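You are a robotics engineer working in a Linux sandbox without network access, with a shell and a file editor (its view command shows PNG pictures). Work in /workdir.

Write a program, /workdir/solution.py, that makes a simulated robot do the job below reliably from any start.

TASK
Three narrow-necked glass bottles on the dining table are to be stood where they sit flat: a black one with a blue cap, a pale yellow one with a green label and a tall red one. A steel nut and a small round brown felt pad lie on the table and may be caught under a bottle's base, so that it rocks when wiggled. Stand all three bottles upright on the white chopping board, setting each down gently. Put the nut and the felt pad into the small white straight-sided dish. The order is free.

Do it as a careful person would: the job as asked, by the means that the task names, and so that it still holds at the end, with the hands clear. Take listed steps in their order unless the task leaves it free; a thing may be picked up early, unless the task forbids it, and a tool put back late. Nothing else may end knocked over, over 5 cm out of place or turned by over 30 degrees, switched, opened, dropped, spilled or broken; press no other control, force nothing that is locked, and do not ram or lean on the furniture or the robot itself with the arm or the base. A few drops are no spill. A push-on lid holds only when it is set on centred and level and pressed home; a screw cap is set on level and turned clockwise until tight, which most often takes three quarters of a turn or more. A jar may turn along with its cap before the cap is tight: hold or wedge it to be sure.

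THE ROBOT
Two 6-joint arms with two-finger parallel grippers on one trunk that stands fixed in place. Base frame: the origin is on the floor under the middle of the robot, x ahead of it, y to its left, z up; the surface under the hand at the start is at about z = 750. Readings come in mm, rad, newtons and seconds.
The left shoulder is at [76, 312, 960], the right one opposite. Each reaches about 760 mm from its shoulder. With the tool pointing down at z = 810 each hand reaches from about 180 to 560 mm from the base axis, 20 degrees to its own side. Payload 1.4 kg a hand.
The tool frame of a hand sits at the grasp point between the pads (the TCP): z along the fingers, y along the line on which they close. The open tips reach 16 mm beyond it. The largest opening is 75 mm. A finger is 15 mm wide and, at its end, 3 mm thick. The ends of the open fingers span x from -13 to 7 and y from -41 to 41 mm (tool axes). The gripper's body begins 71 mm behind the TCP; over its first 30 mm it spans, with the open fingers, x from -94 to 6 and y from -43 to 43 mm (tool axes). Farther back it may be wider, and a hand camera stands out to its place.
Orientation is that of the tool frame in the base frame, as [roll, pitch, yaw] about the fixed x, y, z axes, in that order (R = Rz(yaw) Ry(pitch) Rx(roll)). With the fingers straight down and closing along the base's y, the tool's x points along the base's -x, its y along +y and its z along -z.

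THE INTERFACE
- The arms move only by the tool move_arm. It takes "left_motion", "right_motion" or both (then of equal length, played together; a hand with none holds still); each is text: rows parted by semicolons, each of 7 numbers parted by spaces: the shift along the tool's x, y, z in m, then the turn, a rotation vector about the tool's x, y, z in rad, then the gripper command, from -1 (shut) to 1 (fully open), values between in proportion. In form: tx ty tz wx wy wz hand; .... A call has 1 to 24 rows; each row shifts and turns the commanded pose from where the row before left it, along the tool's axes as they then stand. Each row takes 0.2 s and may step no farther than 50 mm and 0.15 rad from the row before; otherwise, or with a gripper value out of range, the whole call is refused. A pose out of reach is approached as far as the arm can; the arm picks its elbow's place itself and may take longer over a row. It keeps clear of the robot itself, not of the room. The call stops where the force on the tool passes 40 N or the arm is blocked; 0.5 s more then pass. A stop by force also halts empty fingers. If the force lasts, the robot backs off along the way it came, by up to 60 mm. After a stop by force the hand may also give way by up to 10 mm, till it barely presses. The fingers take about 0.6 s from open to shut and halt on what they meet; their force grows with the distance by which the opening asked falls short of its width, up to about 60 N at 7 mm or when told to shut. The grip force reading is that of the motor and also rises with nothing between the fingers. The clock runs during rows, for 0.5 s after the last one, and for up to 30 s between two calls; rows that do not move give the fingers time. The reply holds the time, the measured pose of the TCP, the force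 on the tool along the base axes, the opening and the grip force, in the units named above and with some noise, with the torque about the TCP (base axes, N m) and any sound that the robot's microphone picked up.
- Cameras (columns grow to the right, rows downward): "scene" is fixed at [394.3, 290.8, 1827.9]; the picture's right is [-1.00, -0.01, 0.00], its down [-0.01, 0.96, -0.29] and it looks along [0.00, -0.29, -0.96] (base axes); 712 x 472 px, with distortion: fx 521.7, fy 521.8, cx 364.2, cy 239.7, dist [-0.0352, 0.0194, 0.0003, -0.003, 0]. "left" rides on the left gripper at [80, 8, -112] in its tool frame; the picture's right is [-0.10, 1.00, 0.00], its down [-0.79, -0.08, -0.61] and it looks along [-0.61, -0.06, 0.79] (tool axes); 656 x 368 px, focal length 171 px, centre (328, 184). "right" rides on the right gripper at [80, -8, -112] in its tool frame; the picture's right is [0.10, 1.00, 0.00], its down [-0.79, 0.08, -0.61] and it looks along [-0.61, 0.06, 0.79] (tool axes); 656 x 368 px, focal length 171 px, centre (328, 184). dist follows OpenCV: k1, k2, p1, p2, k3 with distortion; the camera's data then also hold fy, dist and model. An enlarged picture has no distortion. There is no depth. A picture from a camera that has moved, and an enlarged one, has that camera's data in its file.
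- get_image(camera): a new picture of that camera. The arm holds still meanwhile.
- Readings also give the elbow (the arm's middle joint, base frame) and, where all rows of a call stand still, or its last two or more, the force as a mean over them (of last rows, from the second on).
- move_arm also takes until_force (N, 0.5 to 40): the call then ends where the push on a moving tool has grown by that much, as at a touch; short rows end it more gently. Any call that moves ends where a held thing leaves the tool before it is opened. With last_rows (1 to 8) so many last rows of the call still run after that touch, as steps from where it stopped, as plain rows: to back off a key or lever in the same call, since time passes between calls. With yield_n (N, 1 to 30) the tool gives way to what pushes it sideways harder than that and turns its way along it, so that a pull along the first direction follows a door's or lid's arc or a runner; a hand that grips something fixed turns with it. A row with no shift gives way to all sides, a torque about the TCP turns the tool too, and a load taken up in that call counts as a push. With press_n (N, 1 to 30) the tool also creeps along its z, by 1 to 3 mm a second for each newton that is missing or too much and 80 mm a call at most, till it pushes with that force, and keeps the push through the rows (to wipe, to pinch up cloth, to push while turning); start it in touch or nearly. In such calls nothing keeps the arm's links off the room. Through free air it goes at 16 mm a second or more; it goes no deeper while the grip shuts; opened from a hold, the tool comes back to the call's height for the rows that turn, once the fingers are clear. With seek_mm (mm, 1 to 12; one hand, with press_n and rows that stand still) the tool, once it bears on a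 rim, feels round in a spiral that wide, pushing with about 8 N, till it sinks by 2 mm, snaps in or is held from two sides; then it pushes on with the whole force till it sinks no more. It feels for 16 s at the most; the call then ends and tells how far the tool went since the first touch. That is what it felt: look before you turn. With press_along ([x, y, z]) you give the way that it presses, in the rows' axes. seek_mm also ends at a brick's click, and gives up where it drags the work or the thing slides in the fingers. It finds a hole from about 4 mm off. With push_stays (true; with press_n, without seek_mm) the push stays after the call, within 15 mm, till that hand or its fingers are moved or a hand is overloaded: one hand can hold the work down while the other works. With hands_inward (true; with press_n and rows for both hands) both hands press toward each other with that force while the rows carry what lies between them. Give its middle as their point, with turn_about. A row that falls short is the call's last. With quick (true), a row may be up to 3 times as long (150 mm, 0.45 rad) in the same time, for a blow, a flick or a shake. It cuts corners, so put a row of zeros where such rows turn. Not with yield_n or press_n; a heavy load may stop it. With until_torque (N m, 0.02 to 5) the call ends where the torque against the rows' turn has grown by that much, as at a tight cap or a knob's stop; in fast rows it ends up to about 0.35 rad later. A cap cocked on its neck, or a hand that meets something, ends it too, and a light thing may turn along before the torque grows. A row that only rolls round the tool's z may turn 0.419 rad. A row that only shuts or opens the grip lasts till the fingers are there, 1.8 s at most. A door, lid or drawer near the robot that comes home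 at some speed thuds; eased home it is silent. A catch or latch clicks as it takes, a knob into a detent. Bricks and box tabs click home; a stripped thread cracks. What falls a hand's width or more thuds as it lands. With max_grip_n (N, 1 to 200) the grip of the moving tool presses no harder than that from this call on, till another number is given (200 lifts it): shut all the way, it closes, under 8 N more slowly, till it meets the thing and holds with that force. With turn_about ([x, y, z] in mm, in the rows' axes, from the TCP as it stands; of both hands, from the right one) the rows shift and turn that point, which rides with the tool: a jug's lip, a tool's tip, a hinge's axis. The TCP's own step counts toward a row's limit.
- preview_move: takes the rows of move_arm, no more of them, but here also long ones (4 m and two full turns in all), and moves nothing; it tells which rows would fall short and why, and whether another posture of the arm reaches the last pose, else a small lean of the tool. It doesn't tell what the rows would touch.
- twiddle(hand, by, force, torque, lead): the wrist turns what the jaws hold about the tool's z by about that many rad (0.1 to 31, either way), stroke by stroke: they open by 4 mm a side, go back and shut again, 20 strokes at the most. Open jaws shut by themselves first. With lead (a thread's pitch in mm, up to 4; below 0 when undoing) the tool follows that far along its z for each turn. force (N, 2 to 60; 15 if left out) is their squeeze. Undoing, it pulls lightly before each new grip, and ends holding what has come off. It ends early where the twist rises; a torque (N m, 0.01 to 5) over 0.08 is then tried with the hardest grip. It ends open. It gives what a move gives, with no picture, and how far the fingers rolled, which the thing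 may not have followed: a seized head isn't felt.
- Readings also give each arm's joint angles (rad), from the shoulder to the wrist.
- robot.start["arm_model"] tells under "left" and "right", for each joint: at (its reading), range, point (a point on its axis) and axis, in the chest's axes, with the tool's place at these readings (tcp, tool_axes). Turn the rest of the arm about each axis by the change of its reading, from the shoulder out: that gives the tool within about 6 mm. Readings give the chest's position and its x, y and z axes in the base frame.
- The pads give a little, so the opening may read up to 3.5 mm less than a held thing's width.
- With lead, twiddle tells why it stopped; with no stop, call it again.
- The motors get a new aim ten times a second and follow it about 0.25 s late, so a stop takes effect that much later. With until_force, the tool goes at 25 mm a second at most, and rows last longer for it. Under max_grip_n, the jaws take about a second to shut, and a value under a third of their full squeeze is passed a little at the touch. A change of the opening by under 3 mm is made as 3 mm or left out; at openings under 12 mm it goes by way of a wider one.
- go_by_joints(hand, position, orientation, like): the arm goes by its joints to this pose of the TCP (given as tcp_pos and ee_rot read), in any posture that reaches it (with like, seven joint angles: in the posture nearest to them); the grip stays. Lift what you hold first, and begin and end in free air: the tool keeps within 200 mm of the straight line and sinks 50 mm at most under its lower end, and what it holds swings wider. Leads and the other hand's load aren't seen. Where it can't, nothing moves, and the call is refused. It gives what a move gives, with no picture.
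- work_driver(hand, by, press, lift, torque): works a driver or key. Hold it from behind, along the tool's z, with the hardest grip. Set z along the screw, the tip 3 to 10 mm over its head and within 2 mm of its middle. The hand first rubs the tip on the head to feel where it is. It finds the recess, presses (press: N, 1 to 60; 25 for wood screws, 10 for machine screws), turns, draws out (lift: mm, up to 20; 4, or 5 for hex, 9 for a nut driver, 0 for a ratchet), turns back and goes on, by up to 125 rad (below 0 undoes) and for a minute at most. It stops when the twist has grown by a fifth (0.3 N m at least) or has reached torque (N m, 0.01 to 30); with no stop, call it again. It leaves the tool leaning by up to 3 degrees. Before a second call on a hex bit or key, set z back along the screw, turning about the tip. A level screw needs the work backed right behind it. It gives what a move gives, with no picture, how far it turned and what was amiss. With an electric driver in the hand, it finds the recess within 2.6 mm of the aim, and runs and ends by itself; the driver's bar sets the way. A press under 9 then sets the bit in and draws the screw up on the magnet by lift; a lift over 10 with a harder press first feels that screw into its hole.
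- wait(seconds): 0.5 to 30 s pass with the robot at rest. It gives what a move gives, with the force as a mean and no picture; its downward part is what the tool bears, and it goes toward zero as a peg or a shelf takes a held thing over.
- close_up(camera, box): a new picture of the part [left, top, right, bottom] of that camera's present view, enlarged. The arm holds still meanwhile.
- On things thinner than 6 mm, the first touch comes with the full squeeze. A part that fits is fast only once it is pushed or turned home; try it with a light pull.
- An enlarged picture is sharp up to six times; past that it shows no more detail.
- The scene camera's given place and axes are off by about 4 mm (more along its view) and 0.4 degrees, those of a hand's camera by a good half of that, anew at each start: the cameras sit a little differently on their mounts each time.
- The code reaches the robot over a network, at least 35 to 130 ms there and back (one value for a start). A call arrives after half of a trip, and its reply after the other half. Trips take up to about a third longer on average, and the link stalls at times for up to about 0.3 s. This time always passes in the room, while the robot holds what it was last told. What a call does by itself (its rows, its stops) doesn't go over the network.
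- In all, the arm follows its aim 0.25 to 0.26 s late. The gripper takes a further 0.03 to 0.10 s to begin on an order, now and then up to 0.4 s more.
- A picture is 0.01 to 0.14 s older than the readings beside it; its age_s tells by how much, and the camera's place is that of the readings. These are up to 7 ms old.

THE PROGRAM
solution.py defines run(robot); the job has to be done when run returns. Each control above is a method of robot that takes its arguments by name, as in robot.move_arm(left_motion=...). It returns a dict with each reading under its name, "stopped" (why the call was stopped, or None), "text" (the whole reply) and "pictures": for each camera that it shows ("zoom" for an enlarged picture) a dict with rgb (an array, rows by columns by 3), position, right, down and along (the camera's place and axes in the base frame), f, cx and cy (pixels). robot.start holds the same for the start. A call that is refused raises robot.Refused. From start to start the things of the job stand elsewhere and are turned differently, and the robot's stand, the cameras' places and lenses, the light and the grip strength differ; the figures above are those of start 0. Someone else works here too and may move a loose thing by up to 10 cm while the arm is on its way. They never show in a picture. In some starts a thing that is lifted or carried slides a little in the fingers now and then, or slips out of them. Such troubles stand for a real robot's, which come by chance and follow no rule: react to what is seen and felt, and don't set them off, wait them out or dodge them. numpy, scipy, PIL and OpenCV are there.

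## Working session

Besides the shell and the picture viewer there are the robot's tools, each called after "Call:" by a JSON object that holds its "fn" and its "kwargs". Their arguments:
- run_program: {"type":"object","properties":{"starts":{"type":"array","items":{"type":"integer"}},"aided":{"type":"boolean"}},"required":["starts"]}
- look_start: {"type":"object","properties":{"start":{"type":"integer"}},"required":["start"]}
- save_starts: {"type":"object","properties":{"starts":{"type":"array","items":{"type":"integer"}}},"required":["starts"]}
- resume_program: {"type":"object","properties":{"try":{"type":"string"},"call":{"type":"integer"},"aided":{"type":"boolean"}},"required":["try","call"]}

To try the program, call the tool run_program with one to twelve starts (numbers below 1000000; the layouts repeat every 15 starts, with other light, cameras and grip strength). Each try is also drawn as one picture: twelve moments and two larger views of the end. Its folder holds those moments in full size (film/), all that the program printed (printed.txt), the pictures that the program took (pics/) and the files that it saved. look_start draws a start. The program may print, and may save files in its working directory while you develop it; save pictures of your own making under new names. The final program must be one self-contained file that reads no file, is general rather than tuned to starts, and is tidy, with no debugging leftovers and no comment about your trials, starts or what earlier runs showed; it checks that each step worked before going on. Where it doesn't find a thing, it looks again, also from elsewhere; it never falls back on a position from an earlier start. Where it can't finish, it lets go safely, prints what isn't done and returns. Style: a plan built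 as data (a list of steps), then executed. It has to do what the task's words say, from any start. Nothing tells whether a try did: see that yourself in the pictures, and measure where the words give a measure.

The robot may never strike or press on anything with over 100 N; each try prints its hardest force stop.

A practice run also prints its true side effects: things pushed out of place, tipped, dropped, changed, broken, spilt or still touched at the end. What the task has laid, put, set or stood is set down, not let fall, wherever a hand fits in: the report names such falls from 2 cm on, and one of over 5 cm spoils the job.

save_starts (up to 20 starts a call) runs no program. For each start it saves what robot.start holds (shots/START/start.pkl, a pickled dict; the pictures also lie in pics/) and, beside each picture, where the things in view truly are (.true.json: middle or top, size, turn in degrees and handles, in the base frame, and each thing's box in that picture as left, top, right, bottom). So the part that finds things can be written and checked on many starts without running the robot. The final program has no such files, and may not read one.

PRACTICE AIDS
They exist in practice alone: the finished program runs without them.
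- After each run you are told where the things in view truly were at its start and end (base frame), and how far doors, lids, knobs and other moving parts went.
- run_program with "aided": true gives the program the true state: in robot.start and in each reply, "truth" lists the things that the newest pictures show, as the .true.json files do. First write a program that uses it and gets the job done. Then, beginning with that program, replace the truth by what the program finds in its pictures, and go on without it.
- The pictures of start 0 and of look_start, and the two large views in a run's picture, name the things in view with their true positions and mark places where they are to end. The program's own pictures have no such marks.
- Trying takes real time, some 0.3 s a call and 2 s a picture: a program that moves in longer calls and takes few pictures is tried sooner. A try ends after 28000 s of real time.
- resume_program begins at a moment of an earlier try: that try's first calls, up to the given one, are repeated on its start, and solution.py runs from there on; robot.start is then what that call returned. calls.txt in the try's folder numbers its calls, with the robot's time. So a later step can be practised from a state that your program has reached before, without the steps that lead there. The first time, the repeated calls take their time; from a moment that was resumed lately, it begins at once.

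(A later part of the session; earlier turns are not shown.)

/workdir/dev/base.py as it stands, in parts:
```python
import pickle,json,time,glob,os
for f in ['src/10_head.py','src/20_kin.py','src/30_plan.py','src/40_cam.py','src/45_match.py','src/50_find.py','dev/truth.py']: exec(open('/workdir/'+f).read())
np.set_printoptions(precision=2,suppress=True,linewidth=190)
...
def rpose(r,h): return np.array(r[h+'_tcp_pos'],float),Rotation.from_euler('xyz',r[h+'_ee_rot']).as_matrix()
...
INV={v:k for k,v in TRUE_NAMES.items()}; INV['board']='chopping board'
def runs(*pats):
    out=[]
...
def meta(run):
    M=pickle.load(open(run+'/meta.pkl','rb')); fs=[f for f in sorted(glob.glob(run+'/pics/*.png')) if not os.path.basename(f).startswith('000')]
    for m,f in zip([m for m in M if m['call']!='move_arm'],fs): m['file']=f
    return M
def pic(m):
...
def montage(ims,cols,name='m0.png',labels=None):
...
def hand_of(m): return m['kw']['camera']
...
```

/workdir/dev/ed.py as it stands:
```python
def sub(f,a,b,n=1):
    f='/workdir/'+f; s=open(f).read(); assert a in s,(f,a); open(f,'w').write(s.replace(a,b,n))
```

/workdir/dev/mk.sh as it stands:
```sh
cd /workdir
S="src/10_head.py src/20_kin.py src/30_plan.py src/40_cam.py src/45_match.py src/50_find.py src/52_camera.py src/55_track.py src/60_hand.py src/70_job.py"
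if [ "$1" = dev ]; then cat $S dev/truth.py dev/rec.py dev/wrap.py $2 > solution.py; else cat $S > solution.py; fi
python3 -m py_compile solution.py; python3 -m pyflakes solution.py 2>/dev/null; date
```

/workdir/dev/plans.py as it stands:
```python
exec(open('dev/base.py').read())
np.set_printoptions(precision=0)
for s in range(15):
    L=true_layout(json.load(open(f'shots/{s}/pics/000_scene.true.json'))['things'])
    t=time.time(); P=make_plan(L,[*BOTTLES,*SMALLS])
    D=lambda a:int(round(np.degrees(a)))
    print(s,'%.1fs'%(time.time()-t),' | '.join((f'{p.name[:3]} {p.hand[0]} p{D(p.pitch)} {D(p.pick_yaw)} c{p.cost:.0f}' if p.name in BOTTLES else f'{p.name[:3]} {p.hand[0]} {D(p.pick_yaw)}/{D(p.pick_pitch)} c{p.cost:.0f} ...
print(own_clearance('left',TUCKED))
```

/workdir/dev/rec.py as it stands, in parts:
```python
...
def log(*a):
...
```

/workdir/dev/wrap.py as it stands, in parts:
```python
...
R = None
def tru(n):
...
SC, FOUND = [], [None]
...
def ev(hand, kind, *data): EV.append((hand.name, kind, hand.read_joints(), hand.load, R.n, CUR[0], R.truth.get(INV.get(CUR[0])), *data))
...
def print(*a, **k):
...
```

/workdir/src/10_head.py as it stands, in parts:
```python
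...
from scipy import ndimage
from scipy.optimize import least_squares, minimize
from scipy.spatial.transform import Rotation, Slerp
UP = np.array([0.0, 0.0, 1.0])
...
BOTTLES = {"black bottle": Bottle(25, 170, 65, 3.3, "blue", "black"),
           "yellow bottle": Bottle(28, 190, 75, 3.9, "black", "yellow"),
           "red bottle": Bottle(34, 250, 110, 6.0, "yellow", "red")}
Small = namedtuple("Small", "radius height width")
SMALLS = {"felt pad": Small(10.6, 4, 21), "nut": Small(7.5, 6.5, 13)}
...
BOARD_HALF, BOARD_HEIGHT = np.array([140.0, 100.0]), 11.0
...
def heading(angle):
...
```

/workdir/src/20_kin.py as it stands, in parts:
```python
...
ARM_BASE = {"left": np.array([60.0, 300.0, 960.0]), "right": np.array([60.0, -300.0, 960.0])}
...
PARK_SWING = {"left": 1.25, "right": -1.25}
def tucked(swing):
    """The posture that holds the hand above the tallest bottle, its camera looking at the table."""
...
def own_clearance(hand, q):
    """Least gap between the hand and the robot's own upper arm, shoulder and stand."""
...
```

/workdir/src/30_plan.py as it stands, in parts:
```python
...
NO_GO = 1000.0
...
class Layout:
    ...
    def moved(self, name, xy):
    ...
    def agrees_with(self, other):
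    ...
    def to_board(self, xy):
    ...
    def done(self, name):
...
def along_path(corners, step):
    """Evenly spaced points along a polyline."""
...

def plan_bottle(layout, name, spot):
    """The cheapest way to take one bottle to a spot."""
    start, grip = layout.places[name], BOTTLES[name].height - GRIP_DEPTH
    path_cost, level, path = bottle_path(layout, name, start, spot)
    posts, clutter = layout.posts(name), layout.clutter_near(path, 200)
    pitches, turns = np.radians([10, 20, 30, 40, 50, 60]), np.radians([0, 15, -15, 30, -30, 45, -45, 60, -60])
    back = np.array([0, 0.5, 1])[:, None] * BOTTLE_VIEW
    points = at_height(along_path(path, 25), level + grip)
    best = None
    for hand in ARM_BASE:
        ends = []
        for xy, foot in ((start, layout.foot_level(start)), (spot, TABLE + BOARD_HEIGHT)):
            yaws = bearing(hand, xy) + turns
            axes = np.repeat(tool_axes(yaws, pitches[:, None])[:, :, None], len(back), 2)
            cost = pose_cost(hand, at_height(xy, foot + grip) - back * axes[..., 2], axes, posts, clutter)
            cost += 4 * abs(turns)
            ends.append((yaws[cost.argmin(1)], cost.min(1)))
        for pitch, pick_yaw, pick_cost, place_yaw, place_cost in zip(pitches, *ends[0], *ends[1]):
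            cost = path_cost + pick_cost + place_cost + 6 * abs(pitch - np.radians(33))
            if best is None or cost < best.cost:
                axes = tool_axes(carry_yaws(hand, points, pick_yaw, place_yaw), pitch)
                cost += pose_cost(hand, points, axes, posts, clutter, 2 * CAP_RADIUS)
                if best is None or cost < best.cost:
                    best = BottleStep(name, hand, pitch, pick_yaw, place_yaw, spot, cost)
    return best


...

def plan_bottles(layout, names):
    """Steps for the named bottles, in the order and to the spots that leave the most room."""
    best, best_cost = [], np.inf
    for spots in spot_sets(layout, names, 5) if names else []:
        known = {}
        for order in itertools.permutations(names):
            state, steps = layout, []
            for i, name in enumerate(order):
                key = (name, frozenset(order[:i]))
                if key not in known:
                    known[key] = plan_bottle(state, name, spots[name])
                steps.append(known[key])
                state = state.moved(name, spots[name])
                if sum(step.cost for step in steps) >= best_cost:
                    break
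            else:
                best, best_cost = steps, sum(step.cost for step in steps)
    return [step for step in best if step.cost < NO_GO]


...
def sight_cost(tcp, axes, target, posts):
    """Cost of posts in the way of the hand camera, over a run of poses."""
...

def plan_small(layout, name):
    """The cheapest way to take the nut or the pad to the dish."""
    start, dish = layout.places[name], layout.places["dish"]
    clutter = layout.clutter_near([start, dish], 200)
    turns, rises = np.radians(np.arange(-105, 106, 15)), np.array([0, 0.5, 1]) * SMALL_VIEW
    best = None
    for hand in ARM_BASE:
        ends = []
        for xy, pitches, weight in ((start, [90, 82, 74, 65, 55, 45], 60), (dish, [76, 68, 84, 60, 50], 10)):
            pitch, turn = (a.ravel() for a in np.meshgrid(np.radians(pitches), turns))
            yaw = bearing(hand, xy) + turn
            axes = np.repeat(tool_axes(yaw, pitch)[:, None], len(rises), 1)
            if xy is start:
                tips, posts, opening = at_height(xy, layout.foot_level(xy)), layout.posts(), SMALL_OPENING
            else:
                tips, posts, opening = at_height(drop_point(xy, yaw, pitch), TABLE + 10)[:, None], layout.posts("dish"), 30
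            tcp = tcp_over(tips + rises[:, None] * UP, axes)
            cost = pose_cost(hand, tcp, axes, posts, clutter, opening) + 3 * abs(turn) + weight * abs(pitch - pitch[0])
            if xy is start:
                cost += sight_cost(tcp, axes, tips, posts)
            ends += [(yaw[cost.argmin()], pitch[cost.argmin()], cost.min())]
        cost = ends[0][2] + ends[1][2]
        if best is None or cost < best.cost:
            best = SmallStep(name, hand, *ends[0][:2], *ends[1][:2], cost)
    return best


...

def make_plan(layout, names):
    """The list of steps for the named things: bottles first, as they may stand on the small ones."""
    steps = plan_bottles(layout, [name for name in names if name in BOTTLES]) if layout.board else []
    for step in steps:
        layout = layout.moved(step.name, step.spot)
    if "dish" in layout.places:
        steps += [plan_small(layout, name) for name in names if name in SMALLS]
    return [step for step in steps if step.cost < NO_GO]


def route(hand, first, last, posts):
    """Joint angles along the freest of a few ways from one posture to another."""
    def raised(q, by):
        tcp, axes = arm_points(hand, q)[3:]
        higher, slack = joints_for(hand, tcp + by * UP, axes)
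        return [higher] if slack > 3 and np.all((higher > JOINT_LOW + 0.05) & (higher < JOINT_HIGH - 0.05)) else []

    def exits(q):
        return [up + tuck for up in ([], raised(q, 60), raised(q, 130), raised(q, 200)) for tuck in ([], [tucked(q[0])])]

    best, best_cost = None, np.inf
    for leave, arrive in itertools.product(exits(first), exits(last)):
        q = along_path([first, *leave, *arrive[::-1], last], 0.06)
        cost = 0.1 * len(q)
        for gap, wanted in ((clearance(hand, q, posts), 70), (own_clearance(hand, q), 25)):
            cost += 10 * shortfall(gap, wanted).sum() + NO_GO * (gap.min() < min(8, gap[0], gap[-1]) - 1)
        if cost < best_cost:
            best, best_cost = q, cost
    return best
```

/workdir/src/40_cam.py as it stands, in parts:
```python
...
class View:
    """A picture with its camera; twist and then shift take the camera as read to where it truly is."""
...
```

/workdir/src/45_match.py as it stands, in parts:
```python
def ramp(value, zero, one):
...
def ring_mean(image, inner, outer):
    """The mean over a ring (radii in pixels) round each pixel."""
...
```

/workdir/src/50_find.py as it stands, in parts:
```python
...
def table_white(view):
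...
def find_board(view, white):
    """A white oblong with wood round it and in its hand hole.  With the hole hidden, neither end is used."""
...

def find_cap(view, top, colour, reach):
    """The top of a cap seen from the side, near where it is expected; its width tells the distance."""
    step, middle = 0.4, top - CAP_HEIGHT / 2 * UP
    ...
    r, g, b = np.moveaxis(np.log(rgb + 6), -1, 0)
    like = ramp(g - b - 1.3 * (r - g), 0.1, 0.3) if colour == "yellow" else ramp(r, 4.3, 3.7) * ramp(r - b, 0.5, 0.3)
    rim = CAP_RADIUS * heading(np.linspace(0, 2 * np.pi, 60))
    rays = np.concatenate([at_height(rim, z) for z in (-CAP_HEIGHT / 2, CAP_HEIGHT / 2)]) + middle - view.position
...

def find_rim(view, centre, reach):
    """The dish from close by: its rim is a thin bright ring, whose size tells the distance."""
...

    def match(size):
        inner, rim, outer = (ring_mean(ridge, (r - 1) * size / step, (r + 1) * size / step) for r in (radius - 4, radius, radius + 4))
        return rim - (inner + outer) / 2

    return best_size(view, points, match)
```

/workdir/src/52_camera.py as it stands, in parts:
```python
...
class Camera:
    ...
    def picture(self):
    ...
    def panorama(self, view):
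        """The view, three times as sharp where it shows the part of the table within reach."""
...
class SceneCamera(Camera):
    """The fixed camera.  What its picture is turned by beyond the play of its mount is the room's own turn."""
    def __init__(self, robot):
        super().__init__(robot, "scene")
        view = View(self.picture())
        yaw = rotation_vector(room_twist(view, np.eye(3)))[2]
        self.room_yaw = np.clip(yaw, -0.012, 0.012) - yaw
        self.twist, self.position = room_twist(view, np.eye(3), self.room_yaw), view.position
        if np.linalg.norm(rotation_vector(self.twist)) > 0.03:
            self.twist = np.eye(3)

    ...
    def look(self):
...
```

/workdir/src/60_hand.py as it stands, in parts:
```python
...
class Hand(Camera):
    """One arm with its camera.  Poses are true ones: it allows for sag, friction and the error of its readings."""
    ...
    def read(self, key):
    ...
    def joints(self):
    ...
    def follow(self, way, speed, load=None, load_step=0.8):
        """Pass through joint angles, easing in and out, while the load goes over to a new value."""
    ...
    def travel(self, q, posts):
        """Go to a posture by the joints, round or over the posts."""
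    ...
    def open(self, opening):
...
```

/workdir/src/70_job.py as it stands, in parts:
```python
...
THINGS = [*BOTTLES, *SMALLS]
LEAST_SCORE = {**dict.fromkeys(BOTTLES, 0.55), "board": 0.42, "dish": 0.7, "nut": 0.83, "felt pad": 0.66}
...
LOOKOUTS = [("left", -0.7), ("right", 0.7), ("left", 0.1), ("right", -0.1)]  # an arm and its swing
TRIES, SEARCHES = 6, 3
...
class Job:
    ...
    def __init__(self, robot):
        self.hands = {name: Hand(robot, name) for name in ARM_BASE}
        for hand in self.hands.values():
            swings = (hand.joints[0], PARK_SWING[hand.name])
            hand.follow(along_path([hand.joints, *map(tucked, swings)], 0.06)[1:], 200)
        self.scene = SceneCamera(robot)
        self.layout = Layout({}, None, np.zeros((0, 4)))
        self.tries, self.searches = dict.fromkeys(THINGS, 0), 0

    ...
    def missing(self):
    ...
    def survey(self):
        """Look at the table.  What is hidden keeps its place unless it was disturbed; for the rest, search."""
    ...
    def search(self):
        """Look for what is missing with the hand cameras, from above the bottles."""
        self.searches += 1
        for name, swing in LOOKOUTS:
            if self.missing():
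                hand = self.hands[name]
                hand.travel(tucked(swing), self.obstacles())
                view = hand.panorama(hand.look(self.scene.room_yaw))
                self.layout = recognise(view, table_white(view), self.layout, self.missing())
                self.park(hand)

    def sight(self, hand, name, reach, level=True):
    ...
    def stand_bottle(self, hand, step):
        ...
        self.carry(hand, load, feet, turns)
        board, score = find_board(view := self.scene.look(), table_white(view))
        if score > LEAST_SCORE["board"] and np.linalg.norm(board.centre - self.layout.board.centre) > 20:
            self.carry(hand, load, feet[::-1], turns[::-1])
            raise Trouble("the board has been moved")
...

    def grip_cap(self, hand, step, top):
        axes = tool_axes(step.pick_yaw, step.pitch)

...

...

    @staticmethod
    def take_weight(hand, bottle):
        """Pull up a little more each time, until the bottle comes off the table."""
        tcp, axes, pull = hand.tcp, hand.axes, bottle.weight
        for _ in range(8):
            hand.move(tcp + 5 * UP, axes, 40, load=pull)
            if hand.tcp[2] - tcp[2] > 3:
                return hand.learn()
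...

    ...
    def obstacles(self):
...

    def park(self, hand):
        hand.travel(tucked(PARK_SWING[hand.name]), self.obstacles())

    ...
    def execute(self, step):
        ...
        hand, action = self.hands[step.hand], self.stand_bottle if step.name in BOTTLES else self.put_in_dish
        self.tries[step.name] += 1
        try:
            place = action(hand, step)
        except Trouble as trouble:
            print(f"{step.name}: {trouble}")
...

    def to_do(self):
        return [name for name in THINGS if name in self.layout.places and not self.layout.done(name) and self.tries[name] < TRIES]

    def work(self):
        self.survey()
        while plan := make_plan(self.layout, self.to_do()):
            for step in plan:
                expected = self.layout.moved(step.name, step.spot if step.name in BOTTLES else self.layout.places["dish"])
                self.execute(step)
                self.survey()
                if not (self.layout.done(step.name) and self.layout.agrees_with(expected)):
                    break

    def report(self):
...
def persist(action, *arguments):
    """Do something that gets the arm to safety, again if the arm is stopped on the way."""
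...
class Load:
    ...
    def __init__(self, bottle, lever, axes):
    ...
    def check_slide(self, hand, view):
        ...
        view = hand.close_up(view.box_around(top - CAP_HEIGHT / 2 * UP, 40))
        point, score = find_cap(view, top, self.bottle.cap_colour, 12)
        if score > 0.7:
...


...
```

```bash
cd /workdir; python3 - <<'E'
exec(open('/workdir/dev/ed.py').read())
P='src/30_plan.py'
sub(P,'''def plan_bottle(layout, name, spot):
    """The cheapest way to take one bottle to a spot."""''','''def repeat_cost(failed, name, hand, yaws):
    """Cost of taking a thing from a side from which that has failed."""
    tried = [step.pick_yaw for step in failed if (step.name, step.hand) == (name, hand)]
    return 6 * (abs(np.subtract.outer(yaws, tried)) < 0.4).sum(-1) ** 2


def plan_bottle(layout, name, spot, failed):
    """The cheapest way to take one bottle to a spot."""''')
sub(P,'''            cost += 4 * abs(turns)
''','''            cost += 4 * abs(turns) + (xy is start) * repeat_cost(failed, name, hand, yaws)
''')
sub(P,'def plan_bottles(layout, names):','def plan_bottles(layout, names, failed):')
sub(P,'plan_bottle(state, name, spots[name])','plan_bottle(state, name, spots[name], failed)')
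sub(P,'def plan_small(layout, name):','def plan_small(layout, name, failed):')
sub(P,'cost += sight_cost(tcp, axes, tips, posts)','cost += sight_cost(tcp, axes, tips, posts) + repeat_cost(failed, name, hand, yaw)')
s=open(P).read(); a=s.index('def make_plan'); b=s.index('def route')
s=s[:a]+'''def make_plan(layout, names, failed):
    """The list of steps for the named things.  A small thing goes before the bottles if it has more room then."""
    bottles = plan_bottles(layout, [name for name in names if name in BOTTLES], failed) if layout.board else []
    first, last, later = [], [], layout
    for step in bottles:
        later = later.moved(step.name, step.spot)
    for name in SMALLS:
        if name in names and "dish" in layout.places:
            early, late = plan_small(layout, name, failed), plan_small(later, name, failed)
            if early.cost + 3 < late.cost:
                first.append(early)
            else:
                last.append(late)
    return [step for step in first + bottles + last if step.cost < NO_GO]


'''+s[b:]
open(P,'w').write(s)
J='src/70_job.py'
sub(J,'self.tries, self.searches = dict.fromkeys(THINGS, 0), 0','self.failed, self.searches = [], 0')
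sub(J,'''        self.tries[step.name] += 1
''','')
sub(J,'''        return [name for name in THINGS if name in self.layout.places and not self.layout.done(name) and self.tries[name] < TRIES]
''','''        failures = [step.name for step in self.failed]
        return [name for name in THINGS
                if name in self.layout.places and not self.layout.done(name) and failures.count(name) < TRIES]
''')
sub(J,'make_plan(self.layout, self.to_do())','make_plan(self.layout, self.to_do(), self.failed)')
sub(J,'''                if not (self.layout.done(step.name) and self.layout.agrees_with(expected)):
                    break
''','''                if not self.layout.done(step.name):
                    self.failed.append(step)
                if not (self.layout.done(step.name) and self.layout.agrees_with(expected)):
                    break
''')
sub('dev/plans.py','make_plan(L,[*BOTTLES,*SMALLS])','make_plan(L,[*BOTTLES,*SMALLS],[])')
sub('dev/plans.py',"print(own_clearance('left',TUCKED))",'''    for p in P:
        if p.name in BOTTLES: L=L.moved(p.name,p.spot)
    rng=np.random.default_rng(0); C=[]
    for n in SMALLS:
        while len(C)<(15 if n=='felt pad' else 30):
            xy=L.places[n]+rng.uniform(40,100)*heading(rng.uniform(0,7))
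            if xy[0]<260 or np.all(abs(L.to_board(xy))<BOARD_HALF+15) or np.linalg.norm(xy-L.places['dish'])<65: continue
            C.append(plan_small(L.moved(n,xy),n,[]).cost)
    print('    moved:',np.sort(C)[-8:])''')
E
python3 dev/plans.py
```

```text
0 1.3s bla l p30 -5 c5 | yel l p30 -57 c7 | red l p30 -2 c7 | fel r 9/90 c0 | nut l -88/90 c3
    moved: [17. 24. 26. 26. 26. 26. 27. 52.]
1 1.2s yel l p20 -67 c12 | bla l p30 -13 c5 | red l p30 -8 c5 | fel r 0/90 c0 | nut l -42/90 c0
    moved: [ 3.  3.  3.  6. 10. 11. 12. 12.]
2 1.3s fel r 29/90 c0 | yel r p40 -7 c9 | red l p30 -6 c7 | bla l p30 -9 c6 | nut l -38/90 c0
    moved: [ 5.  6.  8. 11. 14. 25. 41. 50.]
3 1.2s yel r p30 16 c5 | bla l p30 -30 c5 | red l p30 -2 c5 | fel r 25/90 c0 | nut l 7/90 c2
    moved: [ 2.  3.  3.  3.  5.  6. 24. 27.]
4 1.1s yel r p30 -2 c7 | red l p30 -7 c6 | bla l p30 -29 c4 | fel r 25/90 c1 | nut l 31/90 c2
    moved: [ 8.  8. 11. 17. 21. 24. 31. 42.]
5 1.2s yel r p30 -12 c8 | red l p20 -10 c7 | bla l p30 -39 c6 | fel r 0/90 c1 | nut l -26/90 c0
    moved: [ 1.  1.  2.  2.  2.  3.  4. 14.]
6 1.2s bla r p30 60 c8 | yel l p30 -65 c6 | red r p30 47 c11 | fel r -14/90 c2 | nut l -30/90 c0
    moved: [ 4.  4.  5.  5.  7.  8.  8. 15.]
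7 1.1s bla r p30 66 c8 | red l p30 1 c8 | yel r p30 4 c6 | fel l -120/90 c7 | nut l -6/90 c0
    moved: [ 6. 12. 13. 16. 22. 23. 23. 43.]
8 1.2s bla r p30 63 c9 | yel l p30 -49 c5 | red l p30 -6 c4 | fel r 8/90 c0 | nut l -1/90 c0
    moved: [0. 0. 0. 0. 0. 0. 1. 2.]
9 1.1s bla r p30 57 c8 | yel r p30 -1 c7 | red l p30 -4 c6 | fel l -148/90 c18 | nut l -81/90 c4
    moved: [25. 38. 42. 47. 47. 47. 48. 58.]
10 1.1s yel l p30 -65 c11 | bla l p30 -26 c3 | red l p20 -2 c6 | fel r 6/90 c0 | nut l -33/90 c1
    moved: [3. 4. 4. 4. 4. 4. 4. 5.]
11 1.2s nut r 1/90 c25 | bla r p30 51 c8 | yel l p30 -66 c9 | red l p30 -10 c5 | fel r -55/90 c3
    moved: [34. 36. 36. 38. 39. 48. 63. 65.]
12 1.0s yel l p30 -65 c7 | red l p20 -20 c7 | bla l p30 -10 c6 | fel r 32/90 c0 | nut l -23/90 c0
    moved: [ 3.  3.  3.  3.  4.  4.  4. 15.]
13 1.1s yel l p30 -58 c7 | red l p20 -6 c8 | bla l p30 -35 c6 | fel r 8/90 c0 | nut r 80/90 c28
    moved: [ 5.  7. 10. 10. 18. 18. 19. 20.]
14 1.2s nut l -18/90 c0 | bla r p30 66 c7 | yel l p30 -61 c8 | red l p30 -3 c6 | fel r -56/90 c5
    moved: [ 5.  9. 17. 25. 26. 35. 48. 54.]
```

```bash
cd /workdir; sed -i 's/\bfailed\b/tried/g' src/30_plan.py; python3 - <<'E'
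exec(open('/workdir/dev/ed.py').read())
P='src/30_plan.py'
sub(P,'''    """Cost of taking a thing from a side from which that has tried."""
    tried = [step.pick_yaw for step in tried if (step.name, step.hand) == (name, hand)]
    return 6 * (abs(np.subtract.outer(yaws, tried)) < 0.4).sum(-1) ** 2''','''    """Cost of taking a thing from a side that has been tried before."""
    sides = [step.pick_yaw for step in tried if (step.name, step.hand) == (name, hand)]
    return 4 * (abs(np.subtract.outer(yaws, sides)) < 0.4).sum(-1) ** 2''')
J='src/70_job.py'
sub(J,'self.failed, self.searches = [], 0','self.tried, self.searches = [], 0')
sub(J,'''        failures = [step.name for step in self.failed]
        return [name for name in THINGS
                if name in self.layout.places and not self.layout.done(name) and failures.count(name) < TRIES]
''','''        tries = [step.name for step in self.tried]
        return [name for name in THINGS
                if name in self.layout.places and not self.layout.done(name) and tries.count(name) < TRIES]
''')
sub(J,'self.to_do(), self.failed)','self.to_do(), self.tried)')
sub(J,'''                if not self.layout.done(step.name):
                    self.failed.append(step)
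''','')
sub(J,'''        try:
            place = action(hand, step)''','''        self.tried.append(step)
        try:
            place = action(hand, step)''')
E
grep -n "tried" src/30_plan.py | head -20; grep -h " sl " runs/01[12]*/log.txt | awk '$3>0' | cut -c1-170; grep -h " sl " runs/01[12]*/log.txt | awk '{print $4}' | sort -n | tr '\n' ' ' | cut -c1-400; grep -c "lost its" runs/00[89]*/log.txt runs/01*/log.txt | grep -v ":0" | tr '\n' ' '
```

```text
142:def repeat_cost(tried, name, hand, yaws):
143:    """Cost of taking a thing from a side that has been tried before."""
144:    sides = [step.pick_yaw for step in tried if (step.name, step.hand) == (name, hand)]
148:def plan_bottle(layout, name, spot, tried):
163:            cost += 4 * abs(turns) + (xy is start) * repeat_cost(tried, name, hand, yaws)
204:def plan_bottles(layout, names, tried):
214:                    known[key] = plan_bottle(state, name, spots[name], tried)
243:def plan_small(layout, name, tried):
262:                cost += sight_cost(tcp, axes, tips, posts) + repeat_cost(tried, name, hand, yaw)
286:def make_plan(layout, names, tried):
288:    bottles = plan_bottles(layout, [name for name in names if name in BOTTLES], tried) if layout.board else []
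294:            early, late = plan_small(layout, name, tried), plan_small(later, name, tried)
 87 sl 7 0.96 foot 767 [ 529.3 -115.8  948.5] e [-0.5 -0.3  0. ] w 5.6 5.6 op 31.1 | [ 524 -119  767  958] t1
 93 sl 8 0.94 foot 778 [587.  -61.6 960.4] e [-0.1  0.6  3.9] w 4.7 4.7 op 31.1 | [583 -64 778 968] t0
 76 sl 7 0.81 foot 765 [ 525.  -175.3  945.2] e [-1.5 -2.1 -0.4] w 4.9 4.9 op 31.1 | [ 529 -180  765  956] t1
 80 sl 7 0.80 foot 773 [548.3 -56.3 953.8] e [0.9 1.3 2.2] w 4.7 4.7 op 31.1 | [555 -62 774 965] t1
115 sl 3 0.84 foot 772 [ 568.3  242.1 1007.8] e [-1.5  0.5  2.7] w 7.0 7.0 op 30.5 | [ 561  244  774 1024] t0
113 sl 3 0.70 foot 769 [ 467.3  278.9 1005.5] e [ 0.4 -0.2 -0.4] w 7.0 7.0 op 30.9 | [ 455  278  770 1022] t1
116 sl 3 0.60 foot 772 [ 493.2  210.7 1009. ] e [-2.2  0.8 -0.3] w 6.9 6.9 op 30.9 | [ 481  210  773 1024] t1
119 sl 3 0.69 foot 769 [ 526.3  123.9 1006.2] e [-2.8  1.  -2.6] w 7.1 7.1 op 30.9 | [ 513  123  771 1022] t1
123 sl 3 0.70 foot 772 [ 554.7   55.2 1009.2] e [-2.   0.6  0. ] w 6.7 6.7 op 30.9 | [ 542   52  774 1025] t1
 37 sl 5 0.87 foot 774 [471.2 211.6 934.1] e [ 0.  -0.2  4.8] w 4.2 4.2 op 30.4 | [471 206 775 947] t2
 41 sl 5 0.91 foot 776 [555.7 161.  936. ] e [ 1.3 -0.3  2.5] w 3.8 3.8 op 30.4 | [554 156 778 949] t2
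121 sl 3 0.74 foot 772 [ 598.5  146.5 1009.7] e [-0.8  0.2  3.4] w 7.6 7.6 op 30.9 | [ 600  147  775 1025] t0
126 sl 3 0.67 foot 777 [ 587.8   30.7 1014.2] e [ 0.9 -1.8  4.2] w 7.5 7.5 op 30.9 | [ 591   30  779 1030] t1
0.11 0.14 0.20 0.20 0.22 0.23 0.24 0.26 0.27 0.27 0.27 0.28 0.28 0.31 0.31 0.33 0.35 0.36 0.37 0.38 0.39 0.40 0.40 0.47 0.47 0.54 0.55 0.57 0.58 0.60 0.61 0.62 0.63 0.63 0.64 0.65 0.67 0.67 0.67 0.68 0.68 0.68 0.69 0.70 0.70 0.70 0.71 0.71 0.72 0.72 0.72 0.73 0.74 0.74 0.74 0.74 0.74 0.74 0.74 0.74 0.75 0.75 0.75 0.75 0.75 0.76 0.76 0.76 0.76 0.76 0.77 0.77 0.78 0.78 0.78 0.78 0.78 0.79 0.79 0.80 
runs/010_start3/log.txt:2 runs/012_start11/log.txt:2 runs/012_start14/log.txt:1 
```

```bash
cd /workdir; python3 - <<'E'
exec(open('dev/base.py').read())
# true slide of held bottles: height of TCP (read) minus bottle foot, over each carry
for run in runs('00[89]*','01*'):
    M=pickle.load(open(run+'/meta.pkl','rb')); out=[]; cur=None
    for m in M:
        if m['call']!='get_image' or hand_of(m)=='scene': continue
        h=hand_of(m)
        if 27<m['last'][h+'_opening']<34 and m['last'][h+'_grasp_force']>8:
            p=np.array(m['last'][h+'_tcp_pos'])
            n=min(BOTTLES,key=lambda b:np.linalg.norm(np.array(m['truth'][INV[b]]['centre'][:2])-p[:2])); t=m['truth'][INV[n]]
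            if cur!=n: out.append('| '+n[:3]); cur=n
            out.append(f"{t['foot_top_z'][1]-p[2]:.0f}/{t['tilt']}")
        else: cur=None
    print(run.split('/')[-1][1:],*out)
E
```

```text
08_start1
08_start3 | yel 15/0 14/0 | bla 14/2 14/2 | red 12/1 12/1
08_start4 | yel 16/0 18/2 | red 13/0 12/0 | bla 17/1 17/1
08_start5 | yel 17/0 16/1 | bla 16/1 14/2 | red 9/1 12/1
08_start6
08_start7 | bla 13/2 21/3 | yel 14/0 | yel 15/1 14/1 | red 14/0 9/1
09_start8 | bla 13/2 12/4 | yel 18/3 19/3 | red 14/1 14/0
09_start9 | bla 14/3 19/6 | yel 15/0 16/3 | red 17/0 17/1
09_start10 | yel 15/2 18/3 | bla 15/1 14/1 | red 11/1 12/1
09_start11 | bla 14/2 18/2 | yel 13/2 11/1 | red 4/1 5/0
09_start12
09_start13 | yel 13/0 16/1 | red 11/1 9/1 | bla 14/0 14/0
09_start14 | bla 14/0 20/2 | yel 15/2 21/3 | red 15/1 10/0
09_start15 | bla 17/0 16/1 | yel 14/3 18/3 | red 14/1 11/0
09_start16 | yel 11/1 20/3 | bla 17/0 15/1 | red 14/0 13/1
09_start21 | bla 16/3 20/4 | yel 11/1 17/3 | red 12/1 9/1
10_start3 | yel 6/0 7/1 6/0 | bla 6/0 5/1 4/0 | red 3/1 | red 3/1 2/0 -2/1
10_start9 | bla 2/1 4/0 5/2 5/2 | yel -10/1 -9/1 -11/1 -12/1 | red 29/1 30/1 29/1 28/1
11_start6 | bla 2/1 4/1 6/1 6/1 7/1 | yel 4/2 4/1 6/1 8/1 | red 12/0 13/0 12/1 10/0
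11_start7 | bla -6/0 -3/1 -0/0 1/1 | yel 6/0 -0/1 -2/1 | red 18/0 18/0 17/1 16/1 14/1
11_start9 | bla -10/1 -7/0 -7/1 -6/1 | yel -6/1 -6/0 -6/0 -8/0 | red 28/1 28/1 27/1 27/1
11_start11 | bla 4/0 5/0 6/1 7/0 | yel 14/1 16/0 17/0 12/1 11/0 | red 22/1 22/1 22/1
11_start12 | yel 9/1 10/1 12/1 13/1 | red 11/1 9/1 9/1 7/1 | bla 14/1 14/1 13/1 12/0
11_start14 | bla 3/1 4/1 7/1 8/1 | yel 18/0 22/0 25/0 26/1 | red 26/0 27/1 27/0 26/1
12_start11 | bla 4/0 6/0 8/1 8/1 | yel 15/1 16/1 18/1 19/1 | red 20/1 | red 20/1 19/1 19/0
12_start14 | bla 4/1 5/1 4/2 4/2 | yel 19/0 22/0 25/1 24/1 | red 26/1 | red 28/1 27/0 23/2
12_start15 | bla 25/0 26/1 26/1 | yel 18/1 19/0 20/1 22/1 | red 21/1 21/0 20/0 19/1
12_start16 | yel 10/1 12/1 13/1 14/1 15/1 | bla 14/1 16/1 14/1 | red 12/1 12/0 11/0
12_start17 | yel 12/0 12/0 11/0 11/0 | red 18/1 18/1 17/0 16/1 | bla 16/0 17/0 15/0 15/0
12_start19 | yel 26/0 26/1 26/0 26/0 | red 21/0 21/1 20/1 20/1 | bla 22/0 22/0 22/0
12_start20 | yel 18/1 18/1 18/0 17/0 | bla 9/1 9/1 7/1 6/0 | red 6/1 5/0 6/0
12_start23 | yel 27/0 27/0 28/0 | bla 5/0 6/1 7/1 8/0 | red 27/1 27/0 25/0 25/0
12_start25 | yel 13/1 14/1 15/1 15/1 16/1 | bla 16/0 16/1 16/1 | red 14/1 16/1 16/0
12_start28 | bla 2/0 3/1 3/0 2/0 | yel 9/1 10/1 10/1 10/0 | red 12/1 12/0 12/1
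```

```bash
cd /workdir; grep " sl " runs/01[12]*/log.txt | awk '$5<0.6 {print $1,$2,$5}' | tr '\n' ';' | sed 's/runs\///g; s/\/log.txt//g'; cat > dev/t_held.py <<'E'
exec(open('dev/base.py').read())
import re
ims=[];lab=[]
for run in runs('01[12]*'):
    M={m['n']:m for m in meta(run)}; k=0
    for l in open(run+'/log.txt'):
        w=l.split()
        if len(w)>4 and w[1]=='sl' and float(w[3])<.6 and k<2:
            k+=1; m=M[int(w[0])]; im=pic(m)['rgb']; ims.append(cv2.resize(im,(390,220))); lab.append(run[-11:]+' '+w[0]+' '+w[3])
montage(ims[:16],4,labels=lab[:16])
E
python3 dev/t_held.py
```

```text
011_start12: 74 0.28;011_start12: 78 0.23;011_start12: 81 0.20;011_start12: 85 0.47;012_start19: 82 0.57;
```

View /workdir/m0.png

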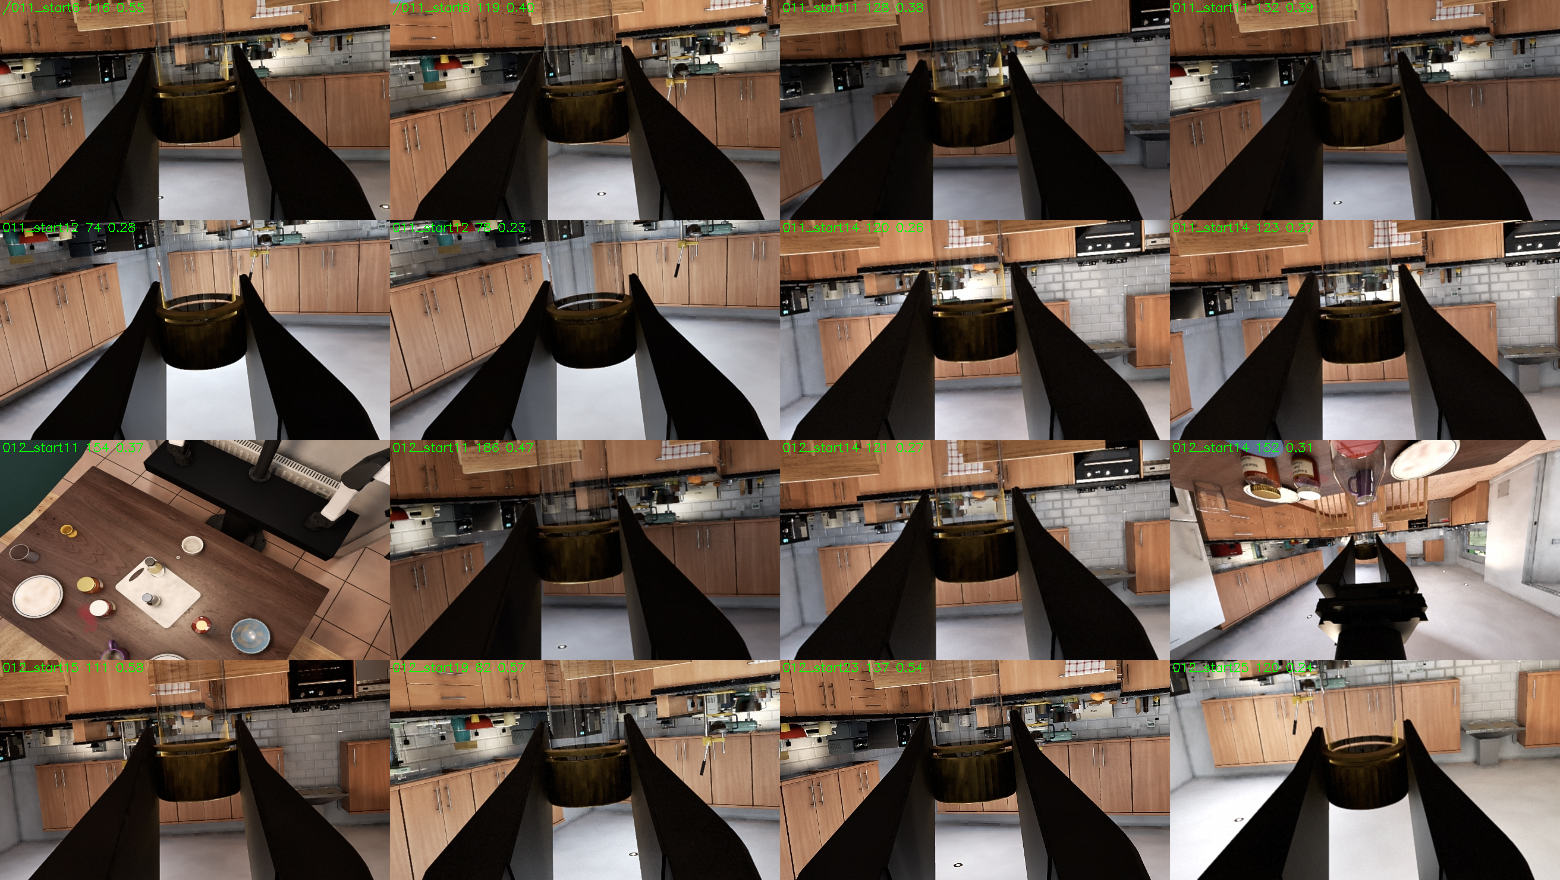

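```bash
cd /workdir; sed -i "s/if m\['call'\]!='move_arm'\],fs)/if m['call'] not in ('move_arm','wait')],fs)/" dev/base.py; cat > dev/t_held.py <<'E'
exec(open('dev/base.py').read())
src=open('src/50_find.py').read()
old='''    like = ramp(g - b - 1.3 * (r - g), 0.1, 0.3) if colour == "yellow" else ramp(r, 4.3, 3.7) * ramp(r - b, 0.5, 0.3)
'''
V={}
for key,new in (('a','''    like = np.maximum(ramp(g - b - 1.3 * (r - g), 0.1, 0.3), ramp(r, 3.3, 2.8))
'''),('b','''    like = np.maximum(ramp(g - b - 1.3 * (r - g), 0.1, 0.3), ramp(r, 3.7, 3.2))
''')):
    a=src.index('def find_cap'); b=src.index('def find_rim'); assert old in src
    g=dict(globals()); exec(src[a:b].replace(old,new),g); V[key]=g['find_cap']
H=[];A=[]
for run in runs('01[12]*'):
    M={m['n']:m for m in meta(run)}
    for e in pickle.load(open(run+'/ev.pkl','rb')):
        if e[1] in('carry','observe') and e[5]=='red bottle':
            m=M[e[4]]; v=View(pic(m)); p,R=rpose(m['last'],e[0])
            top=p+R@e[7] if e[1]=='observe' else p+17*UP
            f=[fn(v,top,'yellow',12) for fn in (find_cap,V['a'],V['b'])]
            def z(x): ray,w=x.point-v.position,top-v.position; return w[2]-ray[2]*np.linalg.norm(w[:2])/np.linalg.norm(ray[:2])
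            (H if e[1]=='carry' else A).append([x.score for x in f]+[z(x) for x in f]+[np.linalg.norm(x.point-f[0].point) for x in f[1:]])
H=np.array(H);A=np.array(A)
for X in (H,A): print(len(X)); print(np.percentile(X,[0,5,25,50,95,100],axis=0))
E
python3 dev/t_held.py
```

```text
60
[[ 0.11  0.52  0.75 -2.41 -3.27 -3.36  1.62  0.  ]
 [ 0.2   0.58  0.76 -1.32 -2.37 -2.18  7.48  1.79]
 [ 0.3   0.7   0.85  0.31 -1.01 -0.63 14.72 12.33]
 [ 0.59  0.78  0.87  1.75  0.36  1.26 23.14 17.34]
 [ 0.86  0.92  0.94  4.61  3.6   3.71 51.88 46.72]
 [ 0.9   0.97  0.96  6.86  5.95  5.44 61.18 60.37]]
70
[[ 0.8   0.81  0.84 -1.51 -1.42 -1.42  0.    0.  ]
 [ 0.92  0.91  0.91 -1.08 -1.08 -1.12  0.    0.  ]
 [ 0.95  0.95  0.95 -0.51 -0.51 -0.46  0.    0.  ]
 [ 0.98  0.98  0.98 -0.13 -0.11 -0.1   0.    0.  ]
 [ 1.03  1.03  1.03  1.04  1.25  1.25  0.99  2.09]
 [ 1.07  1.07  1.07  3.28  3.79  3.79  2.68  2.68]]
```

```bash
cd /workdir; python3 - <<'E'
exec(open('/workdir/dev/ed.py').read())
F='src/50_find.py'
sub(F,'def find_cap(view, top, colour, reach):','def find_cap(view, top, colour, reach, shaded=False):')
sub(F,'''    like = ramp(g - b - 1.3 * (r - g), 0.1, 0.3) if colour == "yellow" else ramp(r, 4.3, 3.7) * ramp(r - b, 0.5, 0.3)
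''','''    if colour == "yellow":
        like = np.maximum(ramp(g - b - 1.3 * (r - g), 0.1, 0.3), shaded * ramp(r, 3.7, 3.2))
    else:
        like = ramp(r, 4.3, 3.7) * ramp(r - b, 0.5, 0.3)
''')
sub(F,'''        inner, rim, outer = (ring_mean(ridge, (r - 1) * size / step, (r + 1) * size / step) for r in (radius - 4, radius, radius + 4))
''','''        inner, rim, outer = (ring_mean(ridge, (r - 1) * size / step, (r + 1) * size / step)
                             for r in (radius - 4, radius, radius + 4))
''')
J='src/70_job.py'
sub(J,'find_cap(view, top, self.bottle.cap_colour, 12)','find_cap(view, top, self.bottle.cap_colour, 12, shaded=True)')
sub(J,'''        self.hands = {name: Hand(robot, name) for name in ARM_BASE}
        for hand in self.hands.values():
            swings = (hand.joints[0], PARK_SWING[hand.name])
            hand.follow(along_path([hand.joints, *map(tucked, swings)], 0.06)[1:], 200)
        self.scene = SceneCamera(robot)
''','''        self.hands = {name: Hand(robot, name) for name in ARM_BASE}
        self.scene = SceneCamera(robot)
''')
sub(J,'''    def work(self):
        self.survey()
''','''    def work(self):
        for hand in self.hands.values():
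            persist(self.swing_aside, hand)
        self.scene.level()
        self.survey()
''')
sub(J,'''    def park(self, hand):''','''    @staticmethod
    def swing_aside(hand):
        """Before anything is known of the table: raise the hand, then swing it out of the fixed camera's way."""
        swings = (hand.joints[0], PARK_SWING[hand.name])
        hand.follow(along_path([hand.joints, *map(tucked, swings)], 0.06)[1:], 200)

    def park(self, hand):''')
sub(J,'''        self.searches += 1
        for name, swing in LOOKOUTS:
            if self.missing():
                hand = self.hands[name]
                hand.travel(tucked(swing), self.obstacles())
                view = hand.panorama(hand.look(self.scene.room_yaw))
                self.layout = recognise(view, table_white(view), self.layout, self.missing())
                self.park(hand)
''','''        self.searches += 1
        for name, swing in LOOKOUTS:
            if self.missing():
                hand = self.hands[name]
                persist(hand.travel, tucked(swing), self.obstacles())
                view = hand.panorama(hand.look(self.scene.room_yaw))
                self.layout = recognise(view, table_white(view), self.layout, self.missing())
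                persist(self.park, hand)
''')
sub(J,'''        board, score = find_board(view := self.scene.look(), table_white(view))
        if score > LEAST_SCORE["board"] and np.linalg.norm(board.centre - self.layout.board.centre) > 20:
''','''        if self.board_has_moved():
''')
sub(J,'''    def grip_cap(self''','''    def board_has_moved(self):
        view = self.scene.look()
        board, score = find_board(view, table_white(view))
        return score > LEAST_SCORE["board"] and np.linalg.norm(board.centre - self.layout.board.centre) > 20

    def grip_cap(self''')
C='src/52_camera.py'
sub(C,'''        super().__init__(robot, "scene")
        view = View(self.picture())
''','''        super().__init__(robot, "scene")
        self.room_yaw, self.twist, self.position = 0.0, np.eye(3), np.zeros(3)

    def level(self):
        """Find out from the room's edges how the camera sits on its mount."""
        view = View(self.picture())
''')
sub('src/10_head.py','import least_squares, minimize','import least_squares')
E
cat > dev/x_blind.py <<'E'


# dev test: the fixed camera is blind to some things
_rec = recognise
BLIND = {0: ['nut'], 1: ['felt pad', 'black bottle'], 2: ['dish', 'yellow bottle'], 3: ['board', 'red bottle', 'nut']}
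def recognise(view, white, layout, names):
    k = int(abs(R.start['left_tcp_pos'][0]*10+R.start['right_tcp_pos'][1]*10)) % 4
    if view.position[2] > 1500:
        log('BLIND', BLIND[k]); names = [n for n in names if n not in BLIND[k]]
        return _rec(view, white, layout, names)
    r = _rec(view, white, layout, names); log('   hand view', names, *SC, {n: (r.places[n].round(), tru(n)) for n in names if n in r.places}, r.board); SC.clear()
    return r
E
sh dev/mk.sh dev dev/x_blind.py
```

```text
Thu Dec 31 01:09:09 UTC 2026
```

Call:
{"fn": "run_program", "kwargs": {"starts": [11,14,2,13,9,5], "aided": true}}

```text
start 11: the program ran to its end; ended at 255 s after 227 calls; force stops 0; side effects: none; picture: runs/013_start11/film.png
truly, at the start (base frame, mm): soy sauce bottle middle [467.0, 206.0, 835.0], turned 153.0 degrees; chopping board middle [629.0, -37.0, 755.0], turned -98.0 degrees; steel nut middle [457.0, -62.0, 753.0], turned -90.0 degrees; ramekin middle [383.0, -42.0, 773.0], turned 69.0 degrees; salad dressing bottle middle [326.0, -307.0, 845.0], turned -74.0 degrees; felt pad middle [530.0, -255.0, 752.0], turned 119.0 degrees; rosehip syrup bottle middle [663.0, 194.0, 875.0], turned 70.0 degrees; used cereal bowl middle [600.0, 350.0, 780.0], turned -90.0 degrees
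truly, at the end (base frame, mm): soy sauce bottle middle [680.0, -34.0, 846.0], turned 125.0 degrees; chopping board middle [629.0, -37.0, 755.0], turned -98.0 degrees; ramekin middle [383.0, -42.0, 773.0], turned 69.0 degrees; salad dressing bottle middle [575.0, -70.0, 856.0], turned -44.0 degrees; felt pad middle [379.0, -43.0, 762.0], turned 150.0 degrees; rosehip syrup bottle middle [597.0, 30.0, 886.0], turned 54.0 degrees
Done: the bottles stand on the board, and the nut and the felt pad lie in the dish.

start 14: the program ran to its end; ended at 287 s after 245 calls; force stops 0; side effects: none; picture: runs/013_start14/film.png
truly, at the start (base frame, mm): soy sauce bottle middle [321.0, 297.0, 835.0], turned 147.0 degrees; chopping board middle [590.0, 70.0, 755.0], turned -90.0 degrees; steel nut middle [454.0, 174.0, 753.0], turned -46.0 degrees; ramekin middle [338.0, -37.0, 773.0], turned -59.0 degrees; salad dressing bottle middle [338.0, -205.0, 845.0], turned 174.0 degrees; felt pad middle [306.0, -134.0, 752.0], turned 42.0 degrees; rosehip syrup bottle middle [566.0, 275.0, 875.0], turned -99.0 degrees; egg cup middle [600.0, -350.0, 776.0], turned -90.0 degrees
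truly, at the end (base frame, mm): soy sauce bottle middle [552.0, 154.0, 846.0], turned 123.0 degrees; chopping board middle [590.0, 70.0, 755.0], turned -90.0 degrees; steel nut middle [332.0, -33.0, 761.0], turned -28.0 degrees; ramekin middle [338.0, -37.0, 773.0], turned -59.0 degrees; salad dressing bottle middle [535.0, 37.0, 856.0], turned -154.0 degrees; felt pad middle [337.0, -38.0, 756.0], turned 126.0 degrees; rosehip syrup bottle middle [632.0, 101.0, 886.0], turned -116.0 degrees
nut: the nut is not where it was seen
Done: the bottles stand on the board, and the nut and the felt pad lie in the dish.

start 2: the program ran to its end; ended at 843 s after 800 calls; force stops 0; side effects: none; picture: runs/013_start2/film.png
truly, at the start (base frame, mm): soy sauce bottle middle [404.0, 244.0, 835.0], turned 100.0 degrees; chopping board middle [590.0, -30.0, 755.0], turned -90.0 degrees; steel nut middle [277.0, 132.0, 753.0], turned 101.0 degrees; ramekin middle [395.0, 31.0, 773.0], turned -24.0 degrees; salad dressing bottle middle [389.0, -339.0, 845.0], turned 61.0 degrees; felt pad middle [400.0, -110.0, 752.0], turned -23.0 degrees; rosehip syrup bottle middle [505.0, 256.0, 875.0], turned 96.0 degrees; used cereal bowl middle [600.0, 400.0, 780.0], turned -90.0 degrees
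truly, at the end (base frame, mm): soy sauce bottle middle [417.0, 245.0, 835.0], turned 96.0 degrees; chopping board middle [590.0, -30.0, 755.0], turned -90.0 degrees; steel nut middle [390.0, 36.0, 761.0], turned 100.0 degrees; ramekin middle [395.0, 31.0, 773.0], turned -24.0 degrees; salad dressing bottle middle [392.0, -327.0, 845.0], turned 59.0 degrees; felt pad middle [394.0, 27.0, 756.0], turned -7.0 degrees; rosehip syrup bottle middle [509.0, 266.0, 875.0], turned 101.0 degrees
yellow bottle: the right hand lost its grip
yellow bottle: the left hand lost its grip
yellow bottle: the board has been moved
yellow bottle: the board has been moved
yellow bottle: the board has been moved
yellow bottle: the right hand lost its grip
black bottle: the board has been moved
red bottle: the board has been moved
red bottle: the board has been moved
black bottle: the board has been moved
black bottle: the board has been moved
black bottle: the board has been moved
black bottle: the board has been moved
red bottle: the board has been moved
black bottle: the board has been moved
Not done: the black bottle is not on the board.
Not done: the yellow bottle is not on the board.
Not done: the red bottle is not seen on the board.

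start 13: the program ran to its end; ended at 236 s after 208 calls; force stops 0; side effects: none; picture: runs/013_start13/film.png
truly, at the start (base frame, mm): soy sauce bottle middle [354.0, 91.0, 835.0], turned 149.0 degrees; chopping board middle [619.0, 1.0, 755.0], turned 85.0 degrees; steel nut middle [323.0, 16.0, 753.0], turned 35.0 degrees; ramekin middle [339.0, -58.0, 773.0], turned 15.0 degrees; salad dressing bottle middle [347.0, -168.0, 845.0], turned 133.0 degrees; felt pad middle [495.0, -237.0, 752.0], turned 9.0 degrees; rosehip syrup bottle middle [610.0, 239.0, 875.0], turned 39.0 degrees
truly, at the end (base frame, mm): soy sauce bottle middle [664.0, -29.0, 846.0], turned 120.0 degrees; chopping board middle [619.0, 1.0, 755.0], turned 85.0 degrees; steel nut middle [339.0, -61.0, 761.0], turned -5.0 degrees; ramekin middle [339.0, -58.0, 773.0], turned 15.0 degrees; salad dressing bottle middle [570.0, -77.0, 856.0], turned 155.0 degrees; felt pad middle [338.0, -60.0, 756.0], turned 41.0 degrees; rosehip syrup bottle middle [584.0, 34.0, 886.0], turned 18.0 degrees
Done: the bottles stand on the board, and the nut and the felt pad lie in the dish.

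start 9: the program ran to its end; ended at 277 s after 242 calls; force stops 0; side effects: none; picture: runs/013_start9/film.png
truly, at the start (base frame, mm): soy sauce bottle middle [311.0, 90.0, 835.0], turned 6.0 degrees; chopping board middle [576.0, 24.0, 755.0], turned 87.0 degrees; steel nut middle [377.0, 68.0, 753.0], turned 142.0 degrees; ramekin middle [387.0, -82.0, 773.0], turned 131.0 degrees; salad dressing bottle middle [427.0, -306.0, 845.0], turned -125.0 degrees; felt pad middle [306.0, -96.0, 752.0], turned 58.0 degrees; rosehip syrup bottle middle [455.0, 275.0, 875.0], turned 24.0 degrees
truly, at the end (base frame, mm): soy sauce bottle middle [540.0, -37.0, 846.0], turned -23.0 degrees; chopping board middle [576.0, 24.0, 755.0], turned 87.0 degrees; steel nut middle [385.0, -81.0, 761.0], turned -124.0 degrees; ramekin middle [387.0, -82.0, 773.0], turned 131.0 degrees; salad dressing bottle middle [627.0, -69.0, 856.0], turned -101.0 degrees; felt pad middle [386.0, -75.0, 756.0], turned 156.0 degrees; rosehip syrup bottle middle [543.0, 54.0, 886.0], turned 1.0 degrees
nut: the nut is not where it was seen
Done: the bottles stand on the board, and the nut and the felt pad lie in the dish.

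start 5: the program ran to its end; ended at 970 s after 839 calls; force stops 0; side effects: none; picture: runs/013_start5/film.png
truly, at the start (base frame, mm): soy sauce bottle middle [342.0, 70.0, 835.0], turned -180.0 degrees; chopping board middle [590.0, -80.0, 755.0], turned -90.0 degrees; steel nut middle [323.0, 169.0, 753.0], turned 43.0 degrees; ramekin middle [297.0, -146.0, 773.0], turned 167.0 degrees; salad dressing bottle middle [487.0, -390.0, 845.0], turned 154.0 degrees; felt pad middle [343.0, -302.0, 752.0], turned -94.0 degrees; rosehip syrup bottle middle [712.0, 180.0, 875.0], turned -117.0 degrees
truly, at the end (base frame, mm): soy sauce bottle middle [352.0, 69.0, 835.0], turned -175.0 degrees; chopping board middle [590.0, -80.0, 755.0], turned -90.0 degrees; steel nut middle [305.0, -149.0, 760.0], turned -83.0 degrees; ramekin middle [297.0, -146.0, 773.0], turned 168.0 degrees; salad dressing bottle middle [497.0, -385.0, 845.0], turned 155.0 degrees; felt pad middle [291.0, -149.0, 756.0], turned -45.0 degrees; rosehip syrup bottle middle [713.0, 171.0, 875.0], turned -115.0 degrees
black bottle: the board has been moved
yellow bottle: the board has been moved
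yellow bottle: the board has been moved
yellow bottle: the right hand lost its grip
yellow bottle: the board has been moved
yellow bottle: the board has been moved
yellow bottle: the board has been moved
black bottle: the board has been moved
black bottle: the board has been moved
black bottle: the board has been moved
black bottle: the board has been moved
black bottle: the board has been moved
red bottle: the board has been moved
red bottle: the board has been moved
Not done: the black bottle is not on the board.
Not done: the yellow bottle is not on the board.
Not done: the red bottle is not seen on the board.
Not done: the nut is not seen in the dish.
```

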